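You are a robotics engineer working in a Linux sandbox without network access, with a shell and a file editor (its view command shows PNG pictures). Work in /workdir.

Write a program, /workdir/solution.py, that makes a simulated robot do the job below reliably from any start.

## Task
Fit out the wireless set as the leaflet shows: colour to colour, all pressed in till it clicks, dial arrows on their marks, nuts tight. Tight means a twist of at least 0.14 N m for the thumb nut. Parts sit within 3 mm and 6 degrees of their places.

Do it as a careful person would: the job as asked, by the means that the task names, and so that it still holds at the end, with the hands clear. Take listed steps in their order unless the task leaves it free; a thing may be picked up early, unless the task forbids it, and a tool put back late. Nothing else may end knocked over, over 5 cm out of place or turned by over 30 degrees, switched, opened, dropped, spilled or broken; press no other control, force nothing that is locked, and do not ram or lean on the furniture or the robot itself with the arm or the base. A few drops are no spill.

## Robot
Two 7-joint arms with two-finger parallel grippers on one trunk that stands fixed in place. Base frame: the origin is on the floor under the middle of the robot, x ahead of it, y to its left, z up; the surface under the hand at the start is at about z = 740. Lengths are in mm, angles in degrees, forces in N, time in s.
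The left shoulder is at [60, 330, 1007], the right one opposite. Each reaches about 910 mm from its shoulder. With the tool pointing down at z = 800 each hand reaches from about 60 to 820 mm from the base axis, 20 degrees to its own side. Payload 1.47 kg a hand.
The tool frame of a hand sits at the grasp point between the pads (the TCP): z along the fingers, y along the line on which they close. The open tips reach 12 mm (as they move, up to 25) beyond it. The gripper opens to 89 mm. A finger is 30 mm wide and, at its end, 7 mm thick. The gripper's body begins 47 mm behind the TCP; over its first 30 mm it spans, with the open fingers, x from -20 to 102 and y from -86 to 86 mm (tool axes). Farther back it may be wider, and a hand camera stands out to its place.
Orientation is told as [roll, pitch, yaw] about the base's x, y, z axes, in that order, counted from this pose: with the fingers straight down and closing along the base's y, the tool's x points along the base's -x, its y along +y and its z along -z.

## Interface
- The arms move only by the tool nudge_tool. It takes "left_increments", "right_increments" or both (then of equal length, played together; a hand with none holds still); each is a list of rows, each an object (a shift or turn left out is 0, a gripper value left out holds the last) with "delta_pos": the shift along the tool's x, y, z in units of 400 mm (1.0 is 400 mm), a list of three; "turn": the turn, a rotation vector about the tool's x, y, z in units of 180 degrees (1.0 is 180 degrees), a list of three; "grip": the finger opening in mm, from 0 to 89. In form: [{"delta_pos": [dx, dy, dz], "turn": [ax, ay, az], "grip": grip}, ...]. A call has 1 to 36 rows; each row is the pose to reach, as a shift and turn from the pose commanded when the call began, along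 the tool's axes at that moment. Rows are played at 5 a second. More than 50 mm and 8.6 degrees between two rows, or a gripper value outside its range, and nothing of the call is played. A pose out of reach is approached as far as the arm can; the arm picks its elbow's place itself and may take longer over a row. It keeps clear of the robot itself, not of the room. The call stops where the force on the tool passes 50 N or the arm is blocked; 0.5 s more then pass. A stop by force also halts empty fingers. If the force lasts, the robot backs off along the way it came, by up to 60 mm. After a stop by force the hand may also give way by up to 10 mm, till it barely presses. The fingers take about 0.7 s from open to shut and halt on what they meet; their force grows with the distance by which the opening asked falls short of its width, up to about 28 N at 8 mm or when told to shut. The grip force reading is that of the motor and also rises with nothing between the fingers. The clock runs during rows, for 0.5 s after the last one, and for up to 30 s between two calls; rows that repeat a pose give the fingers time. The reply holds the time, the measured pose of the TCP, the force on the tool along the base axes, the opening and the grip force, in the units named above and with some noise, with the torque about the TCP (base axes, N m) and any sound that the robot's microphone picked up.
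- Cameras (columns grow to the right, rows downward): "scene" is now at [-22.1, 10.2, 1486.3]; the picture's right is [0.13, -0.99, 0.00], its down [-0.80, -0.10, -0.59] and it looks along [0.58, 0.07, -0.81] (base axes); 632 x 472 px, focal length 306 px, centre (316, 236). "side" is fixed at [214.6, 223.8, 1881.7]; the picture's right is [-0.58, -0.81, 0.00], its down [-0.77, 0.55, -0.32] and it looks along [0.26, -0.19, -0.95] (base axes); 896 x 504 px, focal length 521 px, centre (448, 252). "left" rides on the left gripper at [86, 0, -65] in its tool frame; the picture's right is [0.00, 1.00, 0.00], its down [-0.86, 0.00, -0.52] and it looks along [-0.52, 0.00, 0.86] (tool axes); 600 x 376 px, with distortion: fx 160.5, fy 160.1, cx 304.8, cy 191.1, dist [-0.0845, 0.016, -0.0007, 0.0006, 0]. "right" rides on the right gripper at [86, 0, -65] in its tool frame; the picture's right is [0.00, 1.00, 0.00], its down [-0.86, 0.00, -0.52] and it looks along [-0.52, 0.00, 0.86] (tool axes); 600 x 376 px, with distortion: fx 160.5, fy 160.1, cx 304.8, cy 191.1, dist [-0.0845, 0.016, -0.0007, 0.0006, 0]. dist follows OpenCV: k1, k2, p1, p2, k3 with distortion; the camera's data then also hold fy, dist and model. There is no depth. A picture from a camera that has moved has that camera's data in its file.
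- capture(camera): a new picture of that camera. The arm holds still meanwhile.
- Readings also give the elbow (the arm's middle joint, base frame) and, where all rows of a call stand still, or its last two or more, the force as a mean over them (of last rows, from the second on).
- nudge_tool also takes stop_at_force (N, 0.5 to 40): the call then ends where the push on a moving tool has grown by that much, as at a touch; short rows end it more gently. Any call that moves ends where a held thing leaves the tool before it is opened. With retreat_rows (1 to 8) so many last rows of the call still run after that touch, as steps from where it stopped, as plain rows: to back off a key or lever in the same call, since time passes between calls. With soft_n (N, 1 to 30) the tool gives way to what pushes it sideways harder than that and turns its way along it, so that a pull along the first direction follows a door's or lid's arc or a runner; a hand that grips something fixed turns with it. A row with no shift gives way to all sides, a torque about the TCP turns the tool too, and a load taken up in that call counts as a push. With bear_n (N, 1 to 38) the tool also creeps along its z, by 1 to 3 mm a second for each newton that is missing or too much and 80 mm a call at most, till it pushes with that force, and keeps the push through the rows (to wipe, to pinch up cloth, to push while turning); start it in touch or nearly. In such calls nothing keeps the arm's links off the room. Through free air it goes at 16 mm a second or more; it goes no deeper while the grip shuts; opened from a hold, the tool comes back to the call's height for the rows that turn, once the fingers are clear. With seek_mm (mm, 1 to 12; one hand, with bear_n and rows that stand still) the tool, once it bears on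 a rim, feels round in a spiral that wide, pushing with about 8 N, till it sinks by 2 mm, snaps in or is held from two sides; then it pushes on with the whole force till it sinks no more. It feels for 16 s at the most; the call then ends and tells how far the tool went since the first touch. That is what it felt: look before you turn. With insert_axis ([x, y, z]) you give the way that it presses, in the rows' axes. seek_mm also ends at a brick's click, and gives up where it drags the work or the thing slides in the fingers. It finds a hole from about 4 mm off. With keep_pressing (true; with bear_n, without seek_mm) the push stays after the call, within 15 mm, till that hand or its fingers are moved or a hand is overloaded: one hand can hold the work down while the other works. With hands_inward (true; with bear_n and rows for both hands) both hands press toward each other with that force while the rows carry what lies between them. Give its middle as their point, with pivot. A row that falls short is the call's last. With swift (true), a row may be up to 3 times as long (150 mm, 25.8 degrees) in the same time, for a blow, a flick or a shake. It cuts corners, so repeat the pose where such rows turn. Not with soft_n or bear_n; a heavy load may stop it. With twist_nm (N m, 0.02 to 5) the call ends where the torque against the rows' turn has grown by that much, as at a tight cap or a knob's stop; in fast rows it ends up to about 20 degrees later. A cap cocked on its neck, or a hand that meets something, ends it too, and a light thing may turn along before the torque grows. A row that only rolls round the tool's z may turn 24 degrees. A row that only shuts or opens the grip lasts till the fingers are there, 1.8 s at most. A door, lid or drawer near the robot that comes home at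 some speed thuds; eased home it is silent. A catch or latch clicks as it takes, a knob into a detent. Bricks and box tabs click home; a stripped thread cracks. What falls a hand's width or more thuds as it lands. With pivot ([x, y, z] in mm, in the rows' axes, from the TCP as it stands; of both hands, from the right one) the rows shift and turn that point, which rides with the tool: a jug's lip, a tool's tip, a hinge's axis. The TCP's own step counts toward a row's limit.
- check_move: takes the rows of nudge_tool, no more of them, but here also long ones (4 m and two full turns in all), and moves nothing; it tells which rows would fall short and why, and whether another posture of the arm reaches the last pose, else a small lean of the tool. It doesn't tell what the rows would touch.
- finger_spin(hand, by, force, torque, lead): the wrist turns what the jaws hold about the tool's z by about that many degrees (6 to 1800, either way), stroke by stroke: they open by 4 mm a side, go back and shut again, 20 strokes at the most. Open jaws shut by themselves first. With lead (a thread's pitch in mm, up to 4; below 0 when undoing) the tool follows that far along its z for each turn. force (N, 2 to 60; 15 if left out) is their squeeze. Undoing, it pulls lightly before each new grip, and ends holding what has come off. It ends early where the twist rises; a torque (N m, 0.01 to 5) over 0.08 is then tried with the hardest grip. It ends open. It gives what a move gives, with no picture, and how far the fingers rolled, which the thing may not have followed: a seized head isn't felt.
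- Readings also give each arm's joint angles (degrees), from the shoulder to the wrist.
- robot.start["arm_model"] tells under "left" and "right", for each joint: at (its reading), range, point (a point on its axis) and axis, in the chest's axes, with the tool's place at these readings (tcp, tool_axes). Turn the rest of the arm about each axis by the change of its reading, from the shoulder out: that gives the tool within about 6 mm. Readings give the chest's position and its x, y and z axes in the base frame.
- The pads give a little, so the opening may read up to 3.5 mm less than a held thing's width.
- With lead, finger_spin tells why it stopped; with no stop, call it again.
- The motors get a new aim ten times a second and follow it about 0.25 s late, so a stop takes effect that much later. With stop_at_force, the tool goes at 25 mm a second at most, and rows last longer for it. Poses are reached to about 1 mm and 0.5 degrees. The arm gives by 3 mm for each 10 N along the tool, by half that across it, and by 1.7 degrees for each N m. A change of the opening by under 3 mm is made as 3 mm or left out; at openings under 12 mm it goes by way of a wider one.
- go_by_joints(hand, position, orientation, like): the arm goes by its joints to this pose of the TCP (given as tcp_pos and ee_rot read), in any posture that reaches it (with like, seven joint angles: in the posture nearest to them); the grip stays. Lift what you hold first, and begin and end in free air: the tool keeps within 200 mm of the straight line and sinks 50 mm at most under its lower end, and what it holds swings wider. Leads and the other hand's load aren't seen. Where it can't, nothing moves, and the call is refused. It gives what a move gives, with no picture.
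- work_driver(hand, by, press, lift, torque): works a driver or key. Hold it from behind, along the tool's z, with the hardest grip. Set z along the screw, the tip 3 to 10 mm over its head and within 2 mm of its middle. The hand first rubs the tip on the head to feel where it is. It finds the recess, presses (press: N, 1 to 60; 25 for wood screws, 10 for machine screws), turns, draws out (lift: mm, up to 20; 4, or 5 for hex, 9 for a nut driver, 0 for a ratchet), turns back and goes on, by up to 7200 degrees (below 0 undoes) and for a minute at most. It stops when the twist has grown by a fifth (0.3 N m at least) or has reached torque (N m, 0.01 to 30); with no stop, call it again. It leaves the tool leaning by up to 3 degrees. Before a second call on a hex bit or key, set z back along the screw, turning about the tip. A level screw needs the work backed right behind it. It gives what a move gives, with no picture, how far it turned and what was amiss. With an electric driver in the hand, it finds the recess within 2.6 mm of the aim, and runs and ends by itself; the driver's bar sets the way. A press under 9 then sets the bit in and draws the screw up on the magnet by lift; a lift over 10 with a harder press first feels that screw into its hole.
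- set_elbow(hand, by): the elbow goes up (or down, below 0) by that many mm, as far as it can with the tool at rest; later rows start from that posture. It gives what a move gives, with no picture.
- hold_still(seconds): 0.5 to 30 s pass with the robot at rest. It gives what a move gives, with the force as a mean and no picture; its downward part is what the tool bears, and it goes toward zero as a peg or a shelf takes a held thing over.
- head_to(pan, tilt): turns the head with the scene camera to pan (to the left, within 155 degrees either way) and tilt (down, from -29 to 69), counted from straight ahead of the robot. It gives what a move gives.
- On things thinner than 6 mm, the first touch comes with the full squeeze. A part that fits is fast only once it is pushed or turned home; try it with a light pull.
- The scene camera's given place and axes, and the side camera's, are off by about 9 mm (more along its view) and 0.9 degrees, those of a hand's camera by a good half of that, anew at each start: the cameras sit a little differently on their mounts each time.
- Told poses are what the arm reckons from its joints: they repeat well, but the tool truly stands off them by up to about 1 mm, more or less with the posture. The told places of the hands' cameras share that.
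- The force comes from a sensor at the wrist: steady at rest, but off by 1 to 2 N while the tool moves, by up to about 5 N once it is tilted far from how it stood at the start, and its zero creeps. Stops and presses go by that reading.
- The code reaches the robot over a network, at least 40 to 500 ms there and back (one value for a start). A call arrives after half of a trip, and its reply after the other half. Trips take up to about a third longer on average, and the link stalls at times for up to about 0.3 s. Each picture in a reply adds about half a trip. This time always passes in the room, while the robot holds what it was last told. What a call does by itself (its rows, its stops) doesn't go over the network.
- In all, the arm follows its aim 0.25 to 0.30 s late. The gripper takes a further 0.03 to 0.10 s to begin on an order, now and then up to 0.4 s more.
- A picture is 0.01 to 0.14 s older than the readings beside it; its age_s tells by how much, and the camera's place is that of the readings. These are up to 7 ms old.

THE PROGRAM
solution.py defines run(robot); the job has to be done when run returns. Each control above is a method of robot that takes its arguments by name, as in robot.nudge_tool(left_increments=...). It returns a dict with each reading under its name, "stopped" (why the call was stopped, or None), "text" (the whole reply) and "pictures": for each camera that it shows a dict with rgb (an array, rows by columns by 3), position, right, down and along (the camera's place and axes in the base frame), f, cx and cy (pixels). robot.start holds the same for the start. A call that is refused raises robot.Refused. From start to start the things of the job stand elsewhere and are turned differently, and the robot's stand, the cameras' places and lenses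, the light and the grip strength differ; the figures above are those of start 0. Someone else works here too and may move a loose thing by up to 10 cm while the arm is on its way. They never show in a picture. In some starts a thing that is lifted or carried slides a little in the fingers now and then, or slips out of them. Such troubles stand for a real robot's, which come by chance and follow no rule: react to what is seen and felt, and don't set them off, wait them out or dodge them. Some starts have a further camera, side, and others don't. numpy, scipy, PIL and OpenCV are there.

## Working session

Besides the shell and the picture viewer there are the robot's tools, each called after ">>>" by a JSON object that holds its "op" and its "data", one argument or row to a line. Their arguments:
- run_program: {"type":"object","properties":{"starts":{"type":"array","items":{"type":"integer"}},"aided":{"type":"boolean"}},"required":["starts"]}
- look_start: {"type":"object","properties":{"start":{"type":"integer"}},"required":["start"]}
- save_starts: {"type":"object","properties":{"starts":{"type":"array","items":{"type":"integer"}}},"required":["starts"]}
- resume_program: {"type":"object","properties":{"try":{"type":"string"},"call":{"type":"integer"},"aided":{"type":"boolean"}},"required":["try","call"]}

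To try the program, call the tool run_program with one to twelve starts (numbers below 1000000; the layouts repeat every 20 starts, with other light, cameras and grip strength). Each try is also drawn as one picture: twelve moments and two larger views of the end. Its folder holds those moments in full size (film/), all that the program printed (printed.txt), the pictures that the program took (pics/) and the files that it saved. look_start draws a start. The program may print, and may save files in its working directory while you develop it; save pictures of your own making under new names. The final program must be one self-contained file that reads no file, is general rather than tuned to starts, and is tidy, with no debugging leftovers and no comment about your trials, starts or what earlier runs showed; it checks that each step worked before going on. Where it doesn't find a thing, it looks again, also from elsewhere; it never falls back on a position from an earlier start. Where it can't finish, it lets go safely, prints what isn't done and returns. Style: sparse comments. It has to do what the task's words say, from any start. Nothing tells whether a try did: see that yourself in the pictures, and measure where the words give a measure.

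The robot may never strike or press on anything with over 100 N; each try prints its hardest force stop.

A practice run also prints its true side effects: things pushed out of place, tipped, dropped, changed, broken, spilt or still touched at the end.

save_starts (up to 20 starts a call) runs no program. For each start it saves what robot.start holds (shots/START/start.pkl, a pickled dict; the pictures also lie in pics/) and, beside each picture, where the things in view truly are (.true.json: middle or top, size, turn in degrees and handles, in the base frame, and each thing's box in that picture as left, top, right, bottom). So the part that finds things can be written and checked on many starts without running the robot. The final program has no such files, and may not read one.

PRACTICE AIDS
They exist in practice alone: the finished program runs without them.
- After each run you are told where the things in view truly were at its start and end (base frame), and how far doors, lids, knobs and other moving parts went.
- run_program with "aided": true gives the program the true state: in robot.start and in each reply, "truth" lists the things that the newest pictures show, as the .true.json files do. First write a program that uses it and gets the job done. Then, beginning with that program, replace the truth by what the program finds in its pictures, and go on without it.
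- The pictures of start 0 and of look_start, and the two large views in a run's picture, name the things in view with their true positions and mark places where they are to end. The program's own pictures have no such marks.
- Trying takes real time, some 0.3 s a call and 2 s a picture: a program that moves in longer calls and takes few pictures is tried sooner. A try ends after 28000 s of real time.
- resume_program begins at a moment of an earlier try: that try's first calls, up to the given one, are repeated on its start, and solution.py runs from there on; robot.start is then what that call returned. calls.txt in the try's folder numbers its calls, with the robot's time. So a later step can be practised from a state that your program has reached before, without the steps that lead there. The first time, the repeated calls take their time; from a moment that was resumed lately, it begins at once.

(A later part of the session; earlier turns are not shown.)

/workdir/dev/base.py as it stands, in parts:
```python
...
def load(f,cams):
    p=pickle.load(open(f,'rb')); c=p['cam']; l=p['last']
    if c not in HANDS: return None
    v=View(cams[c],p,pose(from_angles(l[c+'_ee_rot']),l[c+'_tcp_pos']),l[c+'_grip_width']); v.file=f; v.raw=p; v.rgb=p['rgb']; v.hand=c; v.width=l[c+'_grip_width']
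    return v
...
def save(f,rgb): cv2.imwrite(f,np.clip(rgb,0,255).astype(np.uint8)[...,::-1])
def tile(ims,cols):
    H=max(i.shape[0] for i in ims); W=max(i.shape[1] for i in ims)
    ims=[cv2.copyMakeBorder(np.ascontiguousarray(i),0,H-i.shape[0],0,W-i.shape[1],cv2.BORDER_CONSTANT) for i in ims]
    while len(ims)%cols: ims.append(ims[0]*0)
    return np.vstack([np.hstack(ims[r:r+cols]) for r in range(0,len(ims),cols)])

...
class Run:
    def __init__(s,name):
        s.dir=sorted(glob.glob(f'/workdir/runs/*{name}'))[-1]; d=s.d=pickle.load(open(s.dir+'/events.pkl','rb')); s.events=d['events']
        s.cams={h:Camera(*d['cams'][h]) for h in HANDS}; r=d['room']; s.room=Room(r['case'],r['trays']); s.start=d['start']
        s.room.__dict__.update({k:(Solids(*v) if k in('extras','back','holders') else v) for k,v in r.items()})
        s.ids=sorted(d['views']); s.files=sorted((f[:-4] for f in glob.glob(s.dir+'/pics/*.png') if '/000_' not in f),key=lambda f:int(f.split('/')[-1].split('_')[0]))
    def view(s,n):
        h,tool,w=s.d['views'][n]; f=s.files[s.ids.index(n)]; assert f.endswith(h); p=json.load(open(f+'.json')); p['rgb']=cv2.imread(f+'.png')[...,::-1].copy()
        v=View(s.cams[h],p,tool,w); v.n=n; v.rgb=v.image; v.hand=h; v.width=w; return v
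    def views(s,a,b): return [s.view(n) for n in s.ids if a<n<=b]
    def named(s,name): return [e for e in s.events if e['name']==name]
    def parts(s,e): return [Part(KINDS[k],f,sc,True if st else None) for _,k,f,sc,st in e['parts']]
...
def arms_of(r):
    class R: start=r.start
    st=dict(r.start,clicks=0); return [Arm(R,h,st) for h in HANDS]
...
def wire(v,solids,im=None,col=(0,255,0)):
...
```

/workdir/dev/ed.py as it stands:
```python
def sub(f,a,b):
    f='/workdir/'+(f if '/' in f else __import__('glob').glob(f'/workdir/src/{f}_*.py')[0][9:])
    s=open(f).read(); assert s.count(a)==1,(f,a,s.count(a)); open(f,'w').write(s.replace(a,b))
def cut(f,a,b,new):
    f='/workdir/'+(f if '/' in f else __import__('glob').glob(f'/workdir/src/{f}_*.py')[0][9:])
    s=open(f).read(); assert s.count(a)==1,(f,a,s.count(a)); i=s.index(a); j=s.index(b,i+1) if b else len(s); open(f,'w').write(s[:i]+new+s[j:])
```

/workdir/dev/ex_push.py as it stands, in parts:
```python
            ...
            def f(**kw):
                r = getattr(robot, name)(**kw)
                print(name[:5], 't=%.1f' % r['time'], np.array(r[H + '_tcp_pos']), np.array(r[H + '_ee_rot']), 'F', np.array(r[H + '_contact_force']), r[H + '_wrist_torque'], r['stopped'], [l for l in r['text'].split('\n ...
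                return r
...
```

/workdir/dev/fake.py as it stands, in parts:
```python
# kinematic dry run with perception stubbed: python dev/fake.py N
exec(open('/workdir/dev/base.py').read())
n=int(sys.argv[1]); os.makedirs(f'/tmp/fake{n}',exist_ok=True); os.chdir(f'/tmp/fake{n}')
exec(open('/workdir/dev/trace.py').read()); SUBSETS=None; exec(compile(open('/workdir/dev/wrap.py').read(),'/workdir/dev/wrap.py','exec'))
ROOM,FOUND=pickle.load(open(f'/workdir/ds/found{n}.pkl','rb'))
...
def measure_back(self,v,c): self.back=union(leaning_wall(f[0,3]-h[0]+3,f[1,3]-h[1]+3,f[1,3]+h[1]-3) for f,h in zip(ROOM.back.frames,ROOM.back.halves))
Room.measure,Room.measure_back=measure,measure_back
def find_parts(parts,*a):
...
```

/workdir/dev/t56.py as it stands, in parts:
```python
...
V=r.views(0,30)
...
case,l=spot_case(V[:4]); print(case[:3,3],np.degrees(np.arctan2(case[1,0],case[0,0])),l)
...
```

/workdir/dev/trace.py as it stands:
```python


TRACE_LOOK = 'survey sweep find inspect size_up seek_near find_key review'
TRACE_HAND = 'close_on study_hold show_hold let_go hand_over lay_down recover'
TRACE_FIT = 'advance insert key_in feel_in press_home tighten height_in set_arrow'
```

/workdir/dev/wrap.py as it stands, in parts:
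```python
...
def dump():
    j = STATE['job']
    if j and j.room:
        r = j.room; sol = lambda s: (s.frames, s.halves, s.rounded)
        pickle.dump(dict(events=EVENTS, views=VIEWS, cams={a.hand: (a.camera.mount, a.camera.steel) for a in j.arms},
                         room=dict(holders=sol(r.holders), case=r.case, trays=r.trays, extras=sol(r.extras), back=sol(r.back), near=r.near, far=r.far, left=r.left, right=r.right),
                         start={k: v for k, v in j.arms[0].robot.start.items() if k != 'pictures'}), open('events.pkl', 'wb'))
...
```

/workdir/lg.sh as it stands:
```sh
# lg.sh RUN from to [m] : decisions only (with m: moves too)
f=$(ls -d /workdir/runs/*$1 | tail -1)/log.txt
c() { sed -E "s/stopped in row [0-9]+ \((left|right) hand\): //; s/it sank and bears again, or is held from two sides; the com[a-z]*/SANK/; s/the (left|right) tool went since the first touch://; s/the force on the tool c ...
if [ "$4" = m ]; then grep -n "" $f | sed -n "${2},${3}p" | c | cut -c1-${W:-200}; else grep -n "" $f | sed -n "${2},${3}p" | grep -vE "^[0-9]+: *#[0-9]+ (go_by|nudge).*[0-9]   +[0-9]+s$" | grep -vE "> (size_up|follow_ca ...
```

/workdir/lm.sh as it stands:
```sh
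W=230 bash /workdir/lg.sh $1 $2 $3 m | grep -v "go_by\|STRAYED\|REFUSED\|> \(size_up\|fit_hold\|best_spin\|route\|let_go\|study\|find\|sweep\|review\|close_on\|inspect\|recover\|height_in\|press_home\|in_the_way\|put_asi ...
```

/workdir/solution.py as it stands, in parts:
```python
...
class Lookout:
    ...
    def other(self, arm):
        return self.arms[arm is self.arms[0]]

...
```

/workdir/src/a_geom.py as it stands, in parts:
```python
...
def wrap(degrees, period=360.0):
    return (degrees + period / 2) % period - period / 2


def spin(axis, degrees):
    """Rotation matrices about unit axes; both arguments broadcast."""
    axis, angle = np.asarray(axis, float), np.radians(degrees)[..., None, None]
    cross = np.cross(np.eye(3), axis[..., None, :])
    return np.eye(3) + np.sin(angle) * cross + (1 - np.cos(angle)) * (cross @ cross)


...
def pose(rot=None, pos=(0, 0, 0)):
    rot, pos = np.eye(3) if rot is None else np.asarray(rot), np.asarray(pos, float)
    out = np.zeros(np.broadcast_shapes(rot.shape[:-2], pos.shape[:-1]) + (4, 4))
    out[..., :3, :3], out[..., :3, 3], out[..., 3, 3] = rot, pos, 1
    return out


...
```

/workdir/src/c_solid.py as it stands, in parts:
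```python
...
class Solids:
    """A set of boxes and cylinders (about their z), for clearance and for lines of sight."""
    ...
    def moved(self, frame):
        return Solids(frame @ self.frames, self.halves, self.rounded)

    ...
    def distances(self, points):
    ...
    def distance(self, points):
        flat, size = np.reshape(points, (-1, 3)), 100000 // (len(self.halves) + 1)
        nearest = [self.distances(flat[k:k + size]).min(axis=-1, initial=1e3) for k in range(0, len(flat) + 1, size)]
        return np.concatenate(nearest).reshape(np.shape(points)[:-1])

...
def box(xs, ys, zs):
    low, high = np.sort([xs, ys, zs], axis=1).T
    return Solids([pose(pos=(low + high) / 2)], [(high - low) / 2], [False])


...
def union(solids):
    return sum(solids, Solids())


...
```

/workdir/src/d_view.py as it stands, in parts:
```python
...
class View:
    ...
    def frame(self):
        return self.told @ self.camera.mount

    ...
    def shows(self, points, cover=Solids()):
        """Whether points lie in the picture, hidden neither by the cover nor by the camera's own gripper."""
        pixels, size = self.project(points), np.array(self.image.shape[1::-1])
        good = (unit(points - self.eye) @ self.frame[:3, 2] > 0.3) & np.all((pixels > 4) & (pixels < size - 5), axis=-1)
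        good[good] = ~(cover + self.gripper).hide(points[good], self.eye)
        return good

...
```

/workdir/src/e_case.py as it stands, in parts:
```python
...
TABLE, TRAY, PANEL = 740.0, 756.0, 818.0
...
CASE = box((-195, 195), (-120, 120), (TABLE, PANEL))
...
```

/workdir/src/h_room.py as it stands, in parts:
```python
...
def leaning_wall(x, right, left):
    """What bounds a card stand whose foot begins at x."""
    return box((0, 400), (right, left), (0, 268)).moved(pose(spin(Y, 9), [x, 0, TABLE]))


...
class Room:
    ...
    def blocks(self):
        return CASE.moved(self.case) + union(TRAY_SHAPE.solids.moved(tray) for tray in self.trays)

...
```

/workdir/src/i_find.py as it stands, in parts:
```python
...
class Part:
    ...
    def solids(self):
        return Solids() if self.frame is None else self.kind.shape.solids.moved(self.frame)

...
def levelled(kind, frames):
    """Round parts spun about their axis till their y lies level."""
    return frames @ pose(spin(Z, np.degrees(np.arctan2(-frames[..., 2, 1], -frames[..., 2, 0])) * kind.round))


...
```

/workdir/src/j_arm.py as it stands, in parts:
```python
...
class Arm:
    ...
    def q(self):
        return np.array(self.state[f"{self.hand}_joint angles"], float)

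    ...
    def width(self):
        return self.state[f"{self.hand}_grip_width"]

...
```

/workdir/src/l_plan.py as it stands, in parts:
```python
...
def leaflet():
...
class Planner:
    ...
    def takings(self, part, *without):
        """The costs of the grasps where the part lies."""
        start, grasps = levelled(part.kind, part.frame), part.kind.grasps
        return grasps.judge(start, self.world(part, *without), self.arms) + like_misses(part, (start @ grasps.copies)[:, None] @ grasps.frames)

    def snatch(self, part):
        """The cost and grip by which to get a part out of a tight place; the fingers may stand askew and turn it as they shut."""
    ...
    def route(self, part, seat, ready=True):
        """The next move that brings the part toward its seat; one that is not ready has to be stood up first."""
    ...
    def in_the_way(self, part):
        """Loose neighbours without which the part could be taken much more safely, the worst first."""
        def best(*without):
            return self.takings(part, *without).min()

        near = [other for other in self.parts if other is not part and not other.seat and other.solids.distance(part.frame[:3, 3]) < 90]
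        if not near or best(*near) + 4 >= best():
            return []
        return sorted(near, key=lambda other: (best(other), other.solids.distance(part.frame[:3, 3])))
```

View /tmp/a.png

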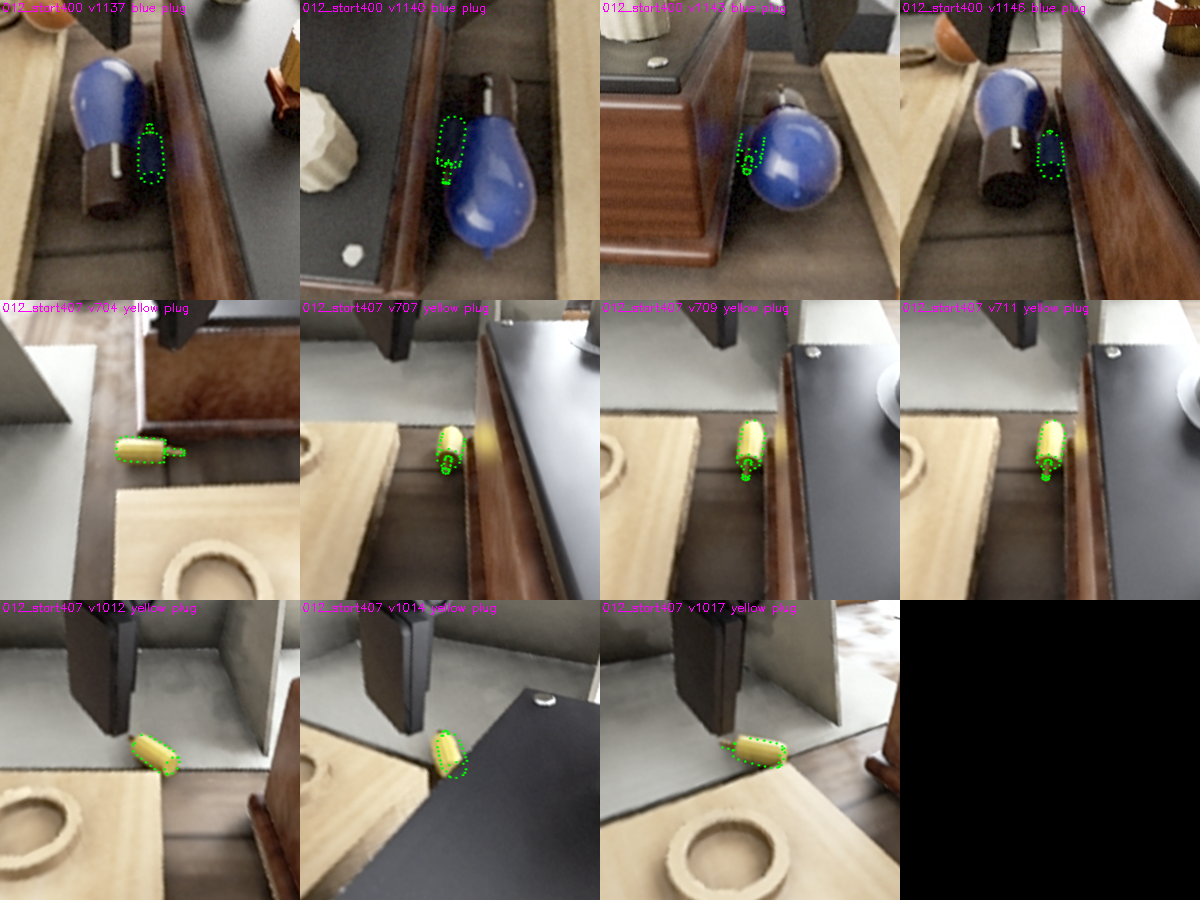

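```bash
cd /workdir && sed -n '/^def leaning_wall/,/^def find_tray/p; /^class Room/,$p' src/h_room.py; python - <<'EOF'
exec(open('/workdir/dev/base.py').read())
for n in range(20):
    r,P=pickle.load(open(f'ds/found{n}.pkl','rb'))
    print(n,'near %.0f right %.0f left %.0f far %.0f'%(r.near,r.right,r.left,r.far),'case',r.case[:2,3].round(),[(round(f[0,3]-h[0]-r.near),round(f[1,3]-h[1]-r.left),round(f[1,3]+h[1]-r.left)) for f,h in zip(r.back.frames,r.back.halves)])
EOF
```

```text
def leaning_wall(x, right, left):
    """What bounds a card stand whose foot begins at x."""
    return box((0, 400), (right, left), (0, 268)).moved(pose(spin(Y, 9), [x, 0, TABLE]))


def find_tray(views, case, end, step=5):
class Room:
    """The table with the case and the trays on it, and the bounds within which the hands keep."""

    def __init__(self, case, trays=()):
        self.case, self.trays, self.extras, self.holders = case, trays, Solids(), Solids()
        low, high = self.spread()
        self.near, self.right, self.left, self.far = low[0] - 150, low[1] - 400, high[1] + 400, high[0]
        self.back = leaning_wall(self.far - 5, -2000, 2000)

    def blocks(self):
        return CASE.moved(self.case) + union(TRAY_SHAPE.solids.moved(tray) for tray in self.trays)

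    def spread(self):
        return np.sort(corners_of(self.blocks()), axis=0)[[0, -1]]

    def ground(self):
        table = box((self.near - 6, self.far + 400), (self.right - 6, self.left + 6), (TABLE - 60, TABLE))
        return table + self.blocks() + self.extras

    def fittings(self):
        return (POSTS + CLIP_SOLIDS).moved(self.case) + self.holders

    def walls(self):
        sides = ((self.right, -1, 70, 800), (self.left, 1, 5, 835))
        return self.back + union(box((start, 1500), (edge + way * gap, edge + way * 900), (0, top)) for edge, way, *low in sides
                                 for start, gap, top in ((0, *low), (0, 260, 1100), (self.far + 60, 70, 1050)))

    def level(self, points):
        """The height of the table, tray or panel at these places."""
        blocks = self.blocks()
        over = blocks.distances(points * (1, 1, 0) + (TABLE + 8) * Z) < 0
        return np.max(np.where(over, blocks.frames[:, 2, 3] + blocks.halves[:, 2], TABLE), axis=-1).round()

    def belief(self, place):
        """How far a match counts at this place: the leaflet's pictures look like parts."""
        return 1.0 if self.back.distance(place) > 0 else 0.7

    def inside(self, points, by=0.0):
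        return (points[..., 0] > self.near + by) & (points[..., 1] > self.right + by) & (points[..., 1] < self.left - by)

    def measure(self, views, step=3):
        """Refine the trays, and find the valve rack and the table's edges."""
        self.trays = refine(TRAY_SHAPE, self.trays, views, (10, 6, 4, 3, 2), CASE.moved(self.case), LEVEL)
        racks = np.concatenate([self.trays, self.trays @ pose(spin(Z, 180))])
        self.extras = RACK_SHAPE.solids.moved(racks[edge_score(RACK_SHAPE, racks, views).argmax()])
        low, high = self.spread()
        grid = level_grid(pose(pos=(low + high) / 2 * (1, 1, 0)), 450, 900, TABLE, step)
        wood, weight = blend(views, grid, painted("wood"), self.blocks().grown(2))
        wood, xs, ys = np.where(weight > 0.01, wood[..., 0], 0.5), grid[0, :, 0], grid[:, 0, 1]

        def edge(places, share, start, way):
            beyond = places[(way * (places - start) > 10) & (share < 0.3)]
            return way * np.min(way * beyond, initial=way * start + 250)

        self.near, self.far = edge(xs, wood[(ys > low[1]) & (ys < high[1])].mean(axis=0), low[0], -1), high[0]
        share = wood[:, (xs > low[0]) & (xs < high[0])].mean(axis=1)
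        self.right, self.left = edge(ys, share, low[1], -1), edge(ys, share, high[1], 1)

    def measure_back(self, views, cover, step=3):
        """Wall off what is not bare wood behind the work."""
        grid = level_grid(pose(pos=[self.far + 30, (self.left + self.right) / 2, 0]), 120, (self.left - self.right) / 2 - 15, TABLE, step)
        red, weight = blend(views, grid, lambda view, pixels: view.tones(pixels)[1], self.blocks().grown(2) + cover.grown(4))
        red, xs, ys, seen = red[..., 0], grid[0, :, 0], grid[:, 0, 1], weight > 0.02
        other = seen & (red < 0.45 * np.median(red[seen & (xs < self.far - 20)])) & (xs > self.far - 6)
        other = ndimage.binary_opening(other, np.ones((3, 2)))
        starts = ndimage.grey_closing(np.where(other, xs, xs[-1]).min(axis=1), 21, mode="nearest")
        starts = ndimage.grey_opening(starts, 11, mode="nearest") // 6 * 6
        cuts = np.r_[0, np.nonzero(np.diff(starts))[0] + 1, len(ys) - 1]
        self.back = union(leaning_wall(starts[a], ys[a] - 5, ys[b] + 5) for a, b in zip(cuts, cuts[1:]))


0 near 349 right -427 left 680 far 725 case [508.  53.] [(456, -1097, -937), (432, -947, -658), (438, -668, -655), (480, -665, -649), (492, -659, -640), (498, -650, -637), (504, -647, -634), (516, -644, -601), (522, -611, -598), (528, -608, -592), (534, -602, -583), (540, -593, -508), (516, -518, -505), (414, -515, -82), (540, -92, -10)]
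1 near 302 right -376 left 731 far 676 case [545. 131.] [(431, -1097, -1069), (425, -1079, -976), (431, -986, -907), (437, -917, -829), (443, -839, -766), (449, -776, -691), (455, -701, -649), (461, -659, -646), (491, -656, -643), (515, -653, -604), (527, -614, -601), (533, -611, -598), (539, -608, -505), (413, -515, -82), (509, -92, -79), (539, -89, -10)]
2 near 340 right -329 left 781 far 725 case [492. 179.] [(548, -1100, -1057), (536, -1067, -1054), (458, -1064, -634), (476, -644, -631), (542, -641, -583), (548, -593, -505), (422, -515, -82), (512, -92, -79), (548, -89, -10)]
3 near 402 right -326 left 781 far 777 case [644. 166.] [(540, -1097, -1021), (498, -1031, -1018), (486, -1028, -1015), (468, -1025, -955), (438, -965, -943), (414, -953, -772), (420, -782, -646), (426, -656, -592), (486, -602, -565), (516, -575, -505), (408, -515, -82), (510, -92, -79), (540, -89, -10)]
4 near 351 right -379 left 731 far 729 case [595. 130.] [(544, -1100, -1048), (532, -1058, -1042), (526, -1052, -1033), (478, -1043, -1030), (472, -1040, -889), (466, -899, -865), (460, -875, -835), (436, -845, -760), (442, -770, -721), (472, -731, -712), (478, -722, -706), (496, -716, -700), (502, -710, -610), (526, -620, -607), (532, -617, -583), (538, -593, -580), (544, -590, -508), (538, -518, -505), (412, -515, -412), (418, -422, -379), (412, -389, -223), (418, -233, -97), (526, -107, -82), (544, -92, -10)]
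5 near 401 right -380 left 730 far 790 case [645. 130.] [(458, -1100, -922), (452, -932, -766), (446, -776, -670), (452, -680, -667), (488, -677, -664), (512, -674, -661), (524, -671, -610), (530, -620, -604), (536, -614, -601), (542, -611, -547), (548, -557, -508), (440, -518, -505), (410, -515, -172), (416, -182, -82), (554, -92, -10)]
6 near 300 right -428 left 679 far 679 case [487.  91.] [(499, -1097, -1066), (487, -1076, -1063), (451, -1073, -1060), (445, -1070, -901), (451, -911, -736), (457, -746, -640), (475, -650, -637), (511, -647, -610), (523, -620, -595), (529, -605, -589), (535, -599, -583), (547, -593, -508), (511, -518, -505), (415, -515, -82), (547, -92, -10)]
7 near 250 right -280 left 830 far 627 case [495. 230.] [(440, -1100, -1015), (446, -1025, -1009), (476, -1019, -1000), (482, -1010, -883), (470, -893, -859), (416, -869, -778), (422, -788, -763), (470, -773, -715), (476, -725, -661), (488, -671, -655), (494, -665, -652), (542, -662, -508), (518, -518, -505), (416, -515, -187), (422, -197, -184), (428, -194, -181), (434, -191, -148), (416, -158, -82), (506, -92, -79), (524, -89, -58), (536, -68, -46), (542, -56, -10)]
8 near 350 right -478 left 629 far 724 case [573.  52.] [(538, -1097, -1027), (532, -1037, -1024), (526, -1034, -1021), (508, -1031, -1018), (490, -1028, -1015), (478, -1025, -1003), (436, -1013, -985), (430, -995, -925), (424, -935, -865), (418, -875, -799), (412, -809, -733), (406, -743, -670), (400, -680, -583), (430, -593, -580), (460, -590, -577), (466, -587, -550), (472, -560, -547), (478, -557, -541), (484, -551, -538), (538, -548, -505), (490, -515, -502), (412, -512, -82), (424, -92, -79), (538, -89, -10)]
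9 near 351 right -479 left 628 far 726 case [578.  36.] [(537, -1097, -967), (507, -977, -949), (483, -959, -946), (453, -956, -937), (447, -947, -859), (441, -869, -769), (435, -779, -676), (429, -686, -592), (465, -602, -589), (477, -599, -583), (495, -593, -562), (513, -572, -550), (519, -560, -547), (525, -557, -505), (513, -515, -502), (411, -512, -79), (537, -89, -10)]
10 near 350 right -478 left 632 far 737 case [595.  31.] [(430, -1100, -658), (466, -668, -655), (502, -665, -619), (508, -629, -616), (514, -626, -613), (520, -623, -610), (526, -620, -604), (532, -614, -601), (538, -611, -598), (544, -608, -595), (550, -605, -505), (412, -515, -178), (424, -188, -175), (430, -185, -154), (442, -164, -82), (526, -92, -79), (550, -89, -10)]
11 near 400 right -330 left 780 far 779 case [645. 182.] [(543, -1100, -1039), (459, -1049, -976), (453, -986, -880), (447, -890, -784), (441, -794, -694), (435, -704, -619), (441, -629, -616), (471, -626, -613), (477, -623, -610), (519, -620, -607), (531, -617, -505), (495, -515, -502), (411, -512, -82), (495, -92, -79), (543, -89, -10)]
12 near 202 right -329 left 778 far 585 case [446. 180.] [(549, -1097, -1069), (525, -1079, -1066), (519, -1076, -1063), (513, -1073, -1060), (441, -1070, -1057), (435, -1067, -889), (441, -899, -676), (447, -686, -637), (483, -647, -631), (513, -641, -625), (549, -635, -505), (519, -515, -502), (411, -512, -82), (417, -92, -79), (519, -89, -55), (531, -65, -37), (537, -47, -28), (549, -38, -10)]
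13 near 401 right -379 left 728 far 767 case [620. 119.] [(529, -1097, -1042), (505, -1052, -1039), (487, -1049, -1036), (451, -1046, -613), (529, -623, -505), (487, -515, -502), (409, -512, -385), (415, -395, -343), (409, -353, -160), (415, -170, -82), (487, -92, -79), (529, -89, -10)]
14 near 401 right -329 left 778 far 785 case [650. 172.] [(542, -1097, -1063), (530, -1073, -1060), (458, -1070, -1057), (452, -1067, -985), (446, -995, -919), (440, -929, -841), (434, -851, -766), (428, -776, -637), (470, -647, -634), (494, -644, -616), (506, -626, -613), (524, -623, -604), (548, -614, -508), (536, -518, -505), (524, -515, -502), (410, -512, -79), (548, -89, -10)]
15 near 350 right -329 left 781 far 734 case [595. 181.] [(430, -1100, -994), (436, -1004, -931), (430, -941, -745), (454, -755, -733), (472, -743, -709), (502, -719, -652), (514, -662, -631), (532, -641, -625), (538, -635, -580), (550, -590, -505), (412, -515, -142), (418, -152, -82), (508, -92, -79), (550, -89, -10)]
16 near 351 right -428 left 679 far 747 case [595.  79.] [(448, -1097, -919), (454, -929, -769), (460, -779, -661), (466, -671, -658), (490, -668, -655), (520, -665, -652), (532, -662, -613), (538, -623, -610), (544, -620, -607), (550, -617, -604), (562, -614, -505), (412, -515, -82), (562, -92, -10)]
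17 near 401 right -428 left 682 far 794 case [647.  86.] [(500, -1100, -1021), (518, -1031, -958), (506, -968, -943), (500, -953, -937), (470, -947, -934), (464, -944, -931), (446, -941, -928), (440, -938, -898), (434, -908, -745), (452, -755, -730), (494, -740, -649), (512, -659, -643), (518, -653, -637), (560, -647, -508), (542, -518, -505), (416, -515, -502), (410, -512, -82), (512, -92, -79), (530, -89, -76), (536, -86, -73), (554, -83, -10)]
18 near 302 right -381 left 729 far 686 case [545. 129.] [(551, -1100, -1015), (521, -1025, -1012), (497, -1022, -1009), (431, -1019, -1006), (425, -1016, -733), (431, -743, -586), (479, -596, -580), (485, -590, -574), (497, -584, -571), (503, -581, -562), (509, -572, -541), (515, -551, -538), (521, -548, -505), (413, -515, -82), (551, -92, -10)]
19 near 399 right -377 left 730 far 773 case [641. 145.] [(477, -1097, -1030), (537, -1040, -940), (477, -950, -856), (429, -866, -826), (423, -836, -760), (429, -770, -754), (447, -764, -751), (483, -761, -634), (477, -644, -559), (519, -569, -511), (489, -521, -508), (477, -518, -505), (411, -515, -193), (435, -203, -166), (441, -176, -157), (513, -167, -103), (537, -113, -10)]
```

View /workdir/shots/7/pics/000_scene.png

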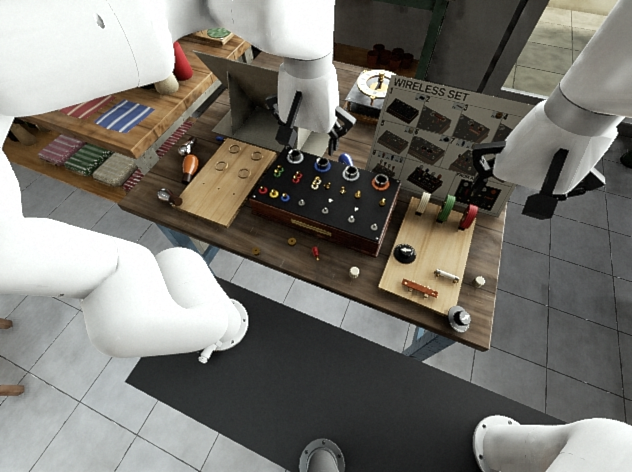

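```bash
cd /workdir && cat > dev/t79.py <<'EOF'
exec(open('/workdir/dev/base.py').read())
np.set_printoptions(precision=1,suppress=True)
def state(run,name,n):
    r=Run(run); e=[e for e in r.named(name) if e['n0']>=n][0]; parts=r.parts(e); arms=arms_of(r)
    p=min((p for p in parts if p.kind.name==e['args'][0][1] and p.frame is not None),key=lambda p:np.linalg.norm(p.frame-e['args'][0][2]))
    return r,Planner(r.room,arms,parts),p
def show(tag,P,p,*wo):
    t=P.takings(p,*wo); a,c,k=np.unravel_index(t.argmin(),t.shape); G=p.kind.grasps; T=levelled(p.kind,p.frame)@G.copies[c]@G.frames[k]
    print(tag,'%.1f'%t.min(),*(() if np.isinf(t.min()) else ('w',G.width[k],'z',T[:3,2],'y',T[:3,1],'x',T[:3,0])),'snatch %.1f'%P.snatch(p)[0])
if __name__=='__main__':
  for run,n in (('012_start407',714),('012_start407',1017),('012_start400',1148)):
    r,P,p=state(run,'route',n); print(run,p.kind.name,p.frame[:3,3],'case gap',CASE.moved(r.room.case).distance(p.frame[:3,3]),'tray',r.room.blocks()[2:].distances(p.frame[:3,3]))
    show('as is',P,p); near=[o for o in P.parts if o is not p and not o.seat and o.solids.distance(p.frame[:3,3])<90]
    for o in near: print('  near',o.kind.name,o.frame[:3,3],'%.1f'%P.takings(o).min()); o.frame=None
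    show('alone',P,p); r.room.back=r.room.back.moved(pose(pos=[40,0,0])); show('wall+40',P,p); r.room.back=Solids(); show('no wall',P,p)
EOF
python dev/t79.py; grep -n "^CASE\b\|^CASE =" -A3 src/e_case.py
```

```text
012_start407 yellow plug [607.7 434.3 748.1] case gap 8.77417 tray [437.8]
as is inf snatch inf
alone inf snatch 10.3
wall+40 9.4 w 37.7 z [ 0. -0. -1.] y [ 1.  -0.1  0. ] x [ 0.1  1.  -0. ] snatch 4.2
no wall 9.4 w 37.7 z [ 0. -0. -1.] y [ 1.  -0.1  0. ] x [ 0.1  1.  -0. ] snatch 3.8
012_start407 yellow plug [656.5 471.2 746.9] case gap 61.626137 tray [476.9]
as is inf snatch inf
alone inf snatch inf
wall+40 3.3 w 14.0 z [-0. -0. -1.] y [-0.6  0.8  0. ] x [-0.8 -0.6  0. ] snatch 1.3
no wall 0.6 w 14.0 z [-0. -0. -1.] y [ 0.6 -0.8 -0. ] x [ 0.8  0.6 -0. ] snatch 0.3
012_start400 blue plug [551.9 255.6 746.9] case gap 7.5941772 tray [59.9]
as is inf snatch inf
  near blue valve [559.6 275.9 759.1] 6.1
alone inf snatch 7.6
wall+40 inf snatch 7.6
no wall inf snatch 7.6
21:CASE = box((-195, 195), (-120, 120), (TABLE, PANEL))
22-
23-
24-def circle(count):
```

```bash
cd /workdir && python - <<'EOF'
exec(open('/workdir/dev/ed.py').read())
sub('h','''def find_tray(''','''def hollow_stand(x, middle):
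    """A card stand from behind: the foot, which begins at x, the board that leans over it, and two gussets."""
    sides = (middle - 216, middle + 216)
    board = box((0, 90), sides, (-300, 5)).moved(pose(spin(Y, -29), [x + 28, 0, 1003]))
    return board + box((x, x + 200), sides, (0, TABLE + 3)) + union(leaning_wall(x, y - 12, y + 12) for y in (middle - 126, middle + 126))


def find_tray(''')
sub('h','''        self.back = leaning_wall(self.far - 5, -2000, 2000)
''','''        self.back = self.stands = leaning_wall(self.far - 5, -2000, 2000)
''')
sub('h','return self.back + union(box((start','return self.stands + union(box((start')
cut('h','''        cuts = np.r_[0, np.nonzero''',None,'''        self.back = self.stands = stepped_wall(starts, ys)
        left = ys > self.left - 560
        foot = left & (starts < starts[left].min() + 20)
        if 380 < np.ptp(ys[foot]) < 445 and foot.sum() * step > 330:
            self.stands = stepped_wall(starts + 100 * foot, ys) + hollow_stand(np.median(starts[foot]), ys[foot].min() + 211)


''')
sub('h','''def hollow_stand(''','''def stepped_wall(starts, ys):
    cuts = np.r_[0, np.nonzero(np.diff(starts))[0] + 1, len(ys) - 1]
    return union(leaning_wall(starts[a], ys[a] - 5, ys[b] + 5) for a, b in zip(cuts, cuts[1:]))


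def hollow_stand(''')
sub('dev/wrap.py',"back=sol(r.back),","back=sol(r.back), stands=sol(r.stands),")
sub('dev/base.py',"('extras','back','holders') else v) for k,v in r.items()})","('extras','back','holders','stands') else v) for k,v in r.items()}); s.room.stands=s.room.stands if 'stands' in r else s.room.back")
cut('dev/fake.py','def measure_back','Room.measure,','def measure_back(self,v,c): self.back,self.stands=ROOM.back,ROOM.stands\n')
EOF
cat > dev/t80.py <<'EOF'
exec(open('/workdir/dev/base.py').read())
ims=[]
for run in sys.argv[1:]:
    r=Run(run); e=r.named('sweep')[0]; V=r.views(0,e['n1']); parts=r.parts(r.named('advance')[0])
    r.room.measure_back(V[:4]+r.views(e['n0'],e['n1']),union(p.solids for p in parts)); S=r.room.stands[-4:]; c=S.frames[1,:3,3]*(1,1,0)+(-60,0,830)
    print(run,len(r.room.stands.frames),len(r.room.back.frames),S.frames[1,:3,3])
    W=[v for v in V if v.shows(c+np.array([(0,130,0),(0,-130,0),(0,0,60)])).all()]
    ims+=[wire(v,S) for v in sorted(W,key=lambda v:np.linalg.norm(v.eye-c))[::max(1,len(W)-1)][:2]]
save('/tmp/a.png',tile(ims,2))
EOF
python dev/t80.py 012_start407 012_start400
```

```text
012_start407 16 12 [742.   531.74 371.5 ]
012_start400 11 7 [844.   381.66 371.5 ]
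```

View /tmp/a.png

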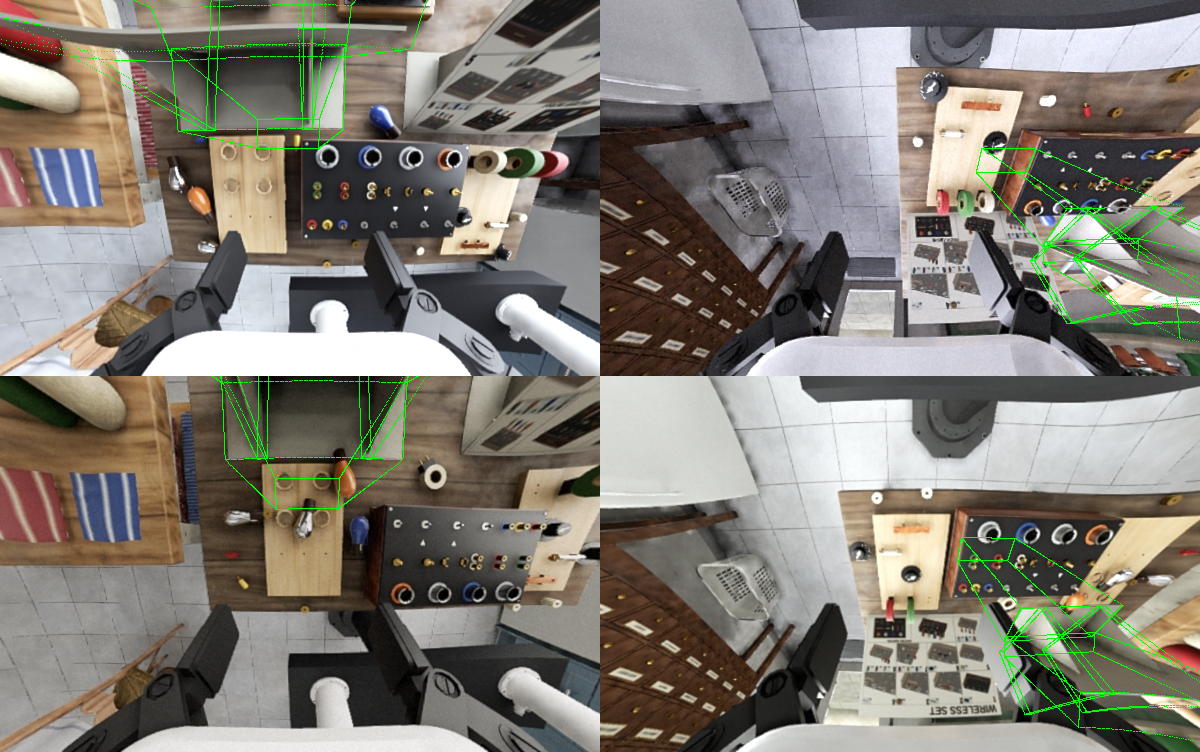

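```bash
cd /workdir && cat > dev/t81.py <<'EOF'
exec(open('/workdir/dev/t79.py').read().split("if __name__")[0])
for n in (714,1017):
    r,P,p=state('012_start407','route',n); e=r.named('sweep')[0]
    r.room.measure_back(r.views(0,e['n1'])[:4]+r.views(e['n0'],e['n1']),union(q.solids for q in r.parts(r.named('advance')[0]))); show('hollow',P,p); print(P.route(p,leaflet()[9]).cost)
S=r.room.stands[-4:]
save('/tmp/a.png',tile([wire(r.view(k),S) for k in (704,1012)],2))
EOF
python dev/t81.py
```

```text
hollow 9.4 w 37.7 z [ 0. -0. -1.] y [ 1.  -0.1  0. ] x [ 0.1  1.  -0. ] snatch 6.6
14.933922899563397
hollow 9.5 w 37.7 z [ 0.3 -0.4 -0.9] y [-0.8 -0.6  0. ] x [ 0.6 -0.7  0.5] snatch 2.9
14.400542262712063
```

View /tmp/a.png

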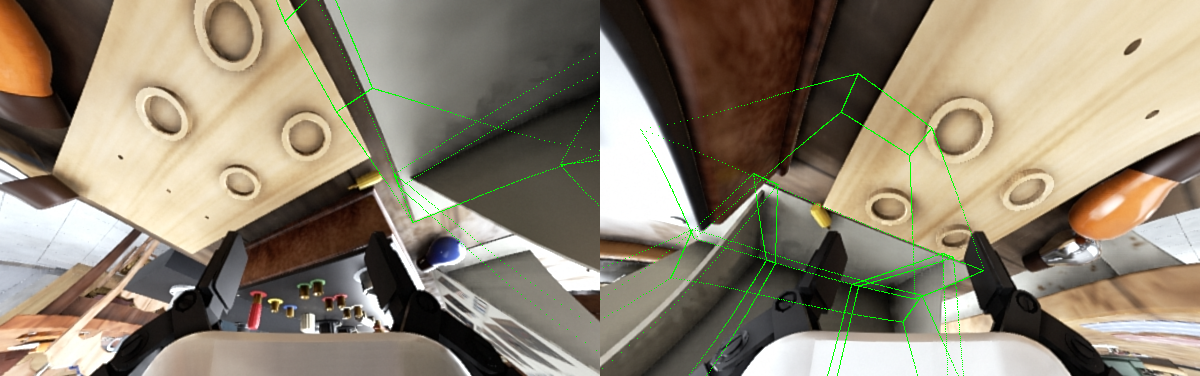

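```bash
cd /workdir && python - <<'EOF'
exec(open('/workdir/dev/ed.py').read())
sub('l','''        if not near or best(*near) + 4 >= best():
            return []
''','''        if near and np.isinf(best(*near)):
            near = [other for other in near if other.solids.distance(part.frame[:3, 3]) < 35]
        elif not near or best(*near) + 4 >= best():
            return []
''')
EOF
for r in 400 402 405 406 409 410 411 412 414 415 419; do grep -n "! advance TROUBLE" runs/012_start$r/log.txt | grep -v "valve\|cartridge\|blue plug can\|is not fast" | sed "s/^/$r /; s/! advance TROUBLE the //" | tr '\n' ';'; echo; done | grep .
```

```text
400 1222:right arm was stopped: stopped (right hand): the held thing left the tool; the commanded pose is now the measured one;400 2280:red coil slipped out;
402 914:red coil slipped out;402 955:red coil was not caught;402 981:red coil was not caught;402 1855:left arm did not get there;
405 348:nut was not caught;405 642:knob was not where it had been seen;405 1029:! advance TROUBLE out of reach;405 1117:green coil was not where it had been seen;405 1408:cream coil was not where it had been seen;405 1490:cream coil did not go in;405 1592:cream coil was not caught;405 1625:cream coil was not caught;405 1661:left hand was stopped: stopped in row 3 (left hand): the held thing left the tool; the commanded pose is now the measured one;
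406 354:knob was not where it had been seen;
410 158:nut slipped out;410 401:knob was not where it had been seen;410 840:blue plug was not caught;
411 94:link was not caught;411 350:! advance TROUBLE there is no room for the hand;411 472:! advance TROUBLE there is no room for the hand;411 1381:red plug slipped out;411 1639:! advance TROUBLE there is no room for the hand;
412 520:dial was not where it had been seen;
414 168:link was not where it had been seen;414 420:! advance TROUBLE there is no room for the hand;414 497:! advance TROUBLE there is no room for the hand;414 688:! advance TROUBLE there is no room for the hand;414 1354:! advance TROUBLE out of reach;
415 370:! advance TROUBLE there is no room for the hand;415 579:! advance TROUBLE there is no room for the hand;415 801:! advance TROUBLE there is no room for the hand;415 1177:! advance TROUBLE there is no room for the hand;415 1310:dial did not go in;415 1425:dial did not go in;
419 715:red plug was not where it had been seen;419 1005:cream coil was not where it had been seen;419 1038:cream coil was not caught;419 1072:cream coil was not caught;
```

```bash
cd /workdir && S='s/it sank and bears again, or is held from two si[a-z]*/SANK/; s/yaw=//'; echo 400; C=165 bash lm.sh 012_start400 1200 1222 "$S" | tail -9; echo 402; C=165 bash lm.sh 012_start402 880 981 "$S" | grep -v "size_up\|let_go" | grep "route\|~\|g [0-9]*\.[0-9] *$\|inspect\|saf" | grep -v "g 8[89]" | head -24; echo 405; C=165 bash lm.sh 012_start405 1012 1029 "$S" | tail -7;  C=165 bash lm.sh 012_start405 628 642 "$S" | grep "size_up\|adv\|seek"
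```

```text
400
1210:  #929 r t=1911 [561 -120.4 855.3] [6 3 -107] F [4 -1 9.2] g 13.1 {bear_n: 12, seek_mm: 4}  [ [-9.8, -4.6, -1.5]]
1211:  #930 r t=1914 [557.5 -119.1 885.4] [5 2 -106] F [0.1 1.2 1.6] g 13.1
1212:  #931 r t=1915 [560.8 -121 890.7] [6 3 -106] F [0.3 1.2 1.6] g 13.1
1214:  #933 r t=1917 [570.3 -116.1 891.4] [5 2 -106] F [0.4 0.9 1.8] g 13.1
1217:   < fit_hold [[583.5 -105.7 864.2] z[-6 -20 98] x12 0.17 0.12]
1219:   ~ the right arm was stopped: stopped (right hand): the held thing left the tool; the commanded pose is
1220:  ! study_hold TROUBLE the right arm was stopped: stopped (right hand): the held thing left the tool; the commanded pose is now the measured one
1221: ! insert TROUBLE the right arm was stopped: stopped (right hand): the held thing left the tool; the commanded pose is now the measured one
1222:! advance TROUBLE the right arm was stopped: stopped (right hand): the held thing left the tool; the commanded pose is now the measured one
402
882:  #649 r t=1465 [471 24.4 921.1] [-0 1 174] g 32.8
883:  #650 r t=1466 [470.4 24.3 930.8] [-0 1 174] g 32.8
884:  #651 r t=1468 [471 23.5 970.9] [-1 1 174] g 32.8
897: < inspect [v654 v657 v660] <red coil [679.4 -211.8 801.5] z[0 0 100] x90 s=0.56 | T-off [0.6 -0.2 -13.5] -90.0 tilt=0>
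899: < route move 1.3 [grip right w19 [-0 0.1 38 ] z[0 0 -100] x-90] -> [476.8 83.7 876.5] z[0 0 100] x-97 SEAT
902:  #663 r t=1489 [678.7 -212.1 861.5] [-0 -0 -180] g 38.7
903:  #664 r t=1491 [679.3 -212.1 838.7] [-0 -0 -180] F [0.1 -0.3 1.1] g 38.7 {saf: 7}  
904:  #665 r t=1492 [679.4 -212 838.9] [-0 -0 -180] F [0.4 -0.4 1.3] g 19.2
906: #666 r t=1494 [679.9 -211.7 851.2] [-0 -0 -180] g 19.2
907: #667 r t=1495 [679.2 -211.7 894.8] [-0 -0 -180] g 19.2
911:  ~ the right arm was stopped: stopped (right hand): the held thing left the tool; the commanded pose is
912:  ~ the red coil slipped out
940: < inspect [v685 v687 v690] <red coil [486.9 -136.9 769 ] z[95 29 -12] x178 s=0.54 | T-off [-11.9 -4.1 2 ] -6.0 tilt=96>
942: < route move 5.2 [grip left w64 [-12.3 0 0.8] z[97 0 26] x180, grip right w19 [-0 0.1 38 ] z[0 0 -100] x-90] -> [476.8 83.7 876.5] z[0 0 100] x-97 SEAT
948:  #696 l t=1544 [487.9 -138.5 803.8] [-2 8 -163] g 84.0
949:  #697 l t=1546 [490.4 -138.7 783.7] [-2 8 -164] F [-1.2 0 2.7] g 84.4 {saf: 7}  
950:  #698 l t=1546 [490.4 -138.6 783.7] [-2 8 -164] F [-1.2 0 2.8] g 84.4
951:  #699 l t=1548 [485 -139 823.5] [-2 8 -163] g 84.0
952:  #700 l t=1549 [484.5 -140.8 825.5] [-2 8 -164] g 84.0
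953:  ~ the red coil was not caught
968: < inspect [v703 v706 v709] <red coil [488.6 -137 769.2] z[94 31 -11] x175 s=0.53 | T-off [-13.6 -4 1.8] -6.0 tilt=96>
970: < route move 6.7 [grip left w64 [-14.4 0 -9 ] z[50 0 87] x180, grip right w19 [-0 0.1 38 ] z[0 0 -100] x-90] -> [476.8 83.7 876.5] z[0 0 100] x-97 SEAT
974:  #713 l t=1570 [471 -143.6 803.9] [-5 53 -166] g 84.0
975:  #714 l t=1572 [481.4 -142 788.5] [-4 54 -165] F [-1.4 -1.5 5.4] g 84.8 {saf: 7}  
405
1020:  < size_up True <green coil [737.9 -186.6 805.5] z[0 0 100] x94 s=0.65 | T-off [1.1 -0.4 -13.5] -86.0 tilt=0>
1022:  < size_up True <red coil [742.6 -248 801.5] z[0 0 100] x94 s=0.67 | T-off [0.4 -0 -13.5] -86.0 tilt=0>
1023: < inspect [v762 v765 v768] <green coil [737.9 -186.6 805.5] z[0 0 100] x94 s=0.65 | T-off [1.1 -0.4 -13.5] -86.0 tilt=0>
1025: < route move 6.6 [grip right w19 [-0 40 -1.5] z[0 -97 -26] x-90, grip left w19 [-0 0.3 42 ] z[0 0 -100] x-90] -> [649.4 284.8 880.5] z[0 0 100] x90 SEAT
1027:  ~ out of reach
1028: ! close_on TROUBLE out of reach
1029:! advance TROUBLE out of reach
630:  < size_up False <knob [683.6 -108.3 767.3] z[0 0 100] x0 s=0.10 | T-off [-52.6 -14.7 -0.3] -91.0 tilt=0>
631:  > seek_near <knob None s=0.10 > [683.6 -108.3 767.3]
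639:  < seek_near  <knob [630.7 -123.5 767.3] z[0 0 100] x-0 s=0.57 | T-off [0.3 0.5 -0.3] -91.0 tilt=0>
642:! advance TROUBLE the knob was not where it had been seen
```

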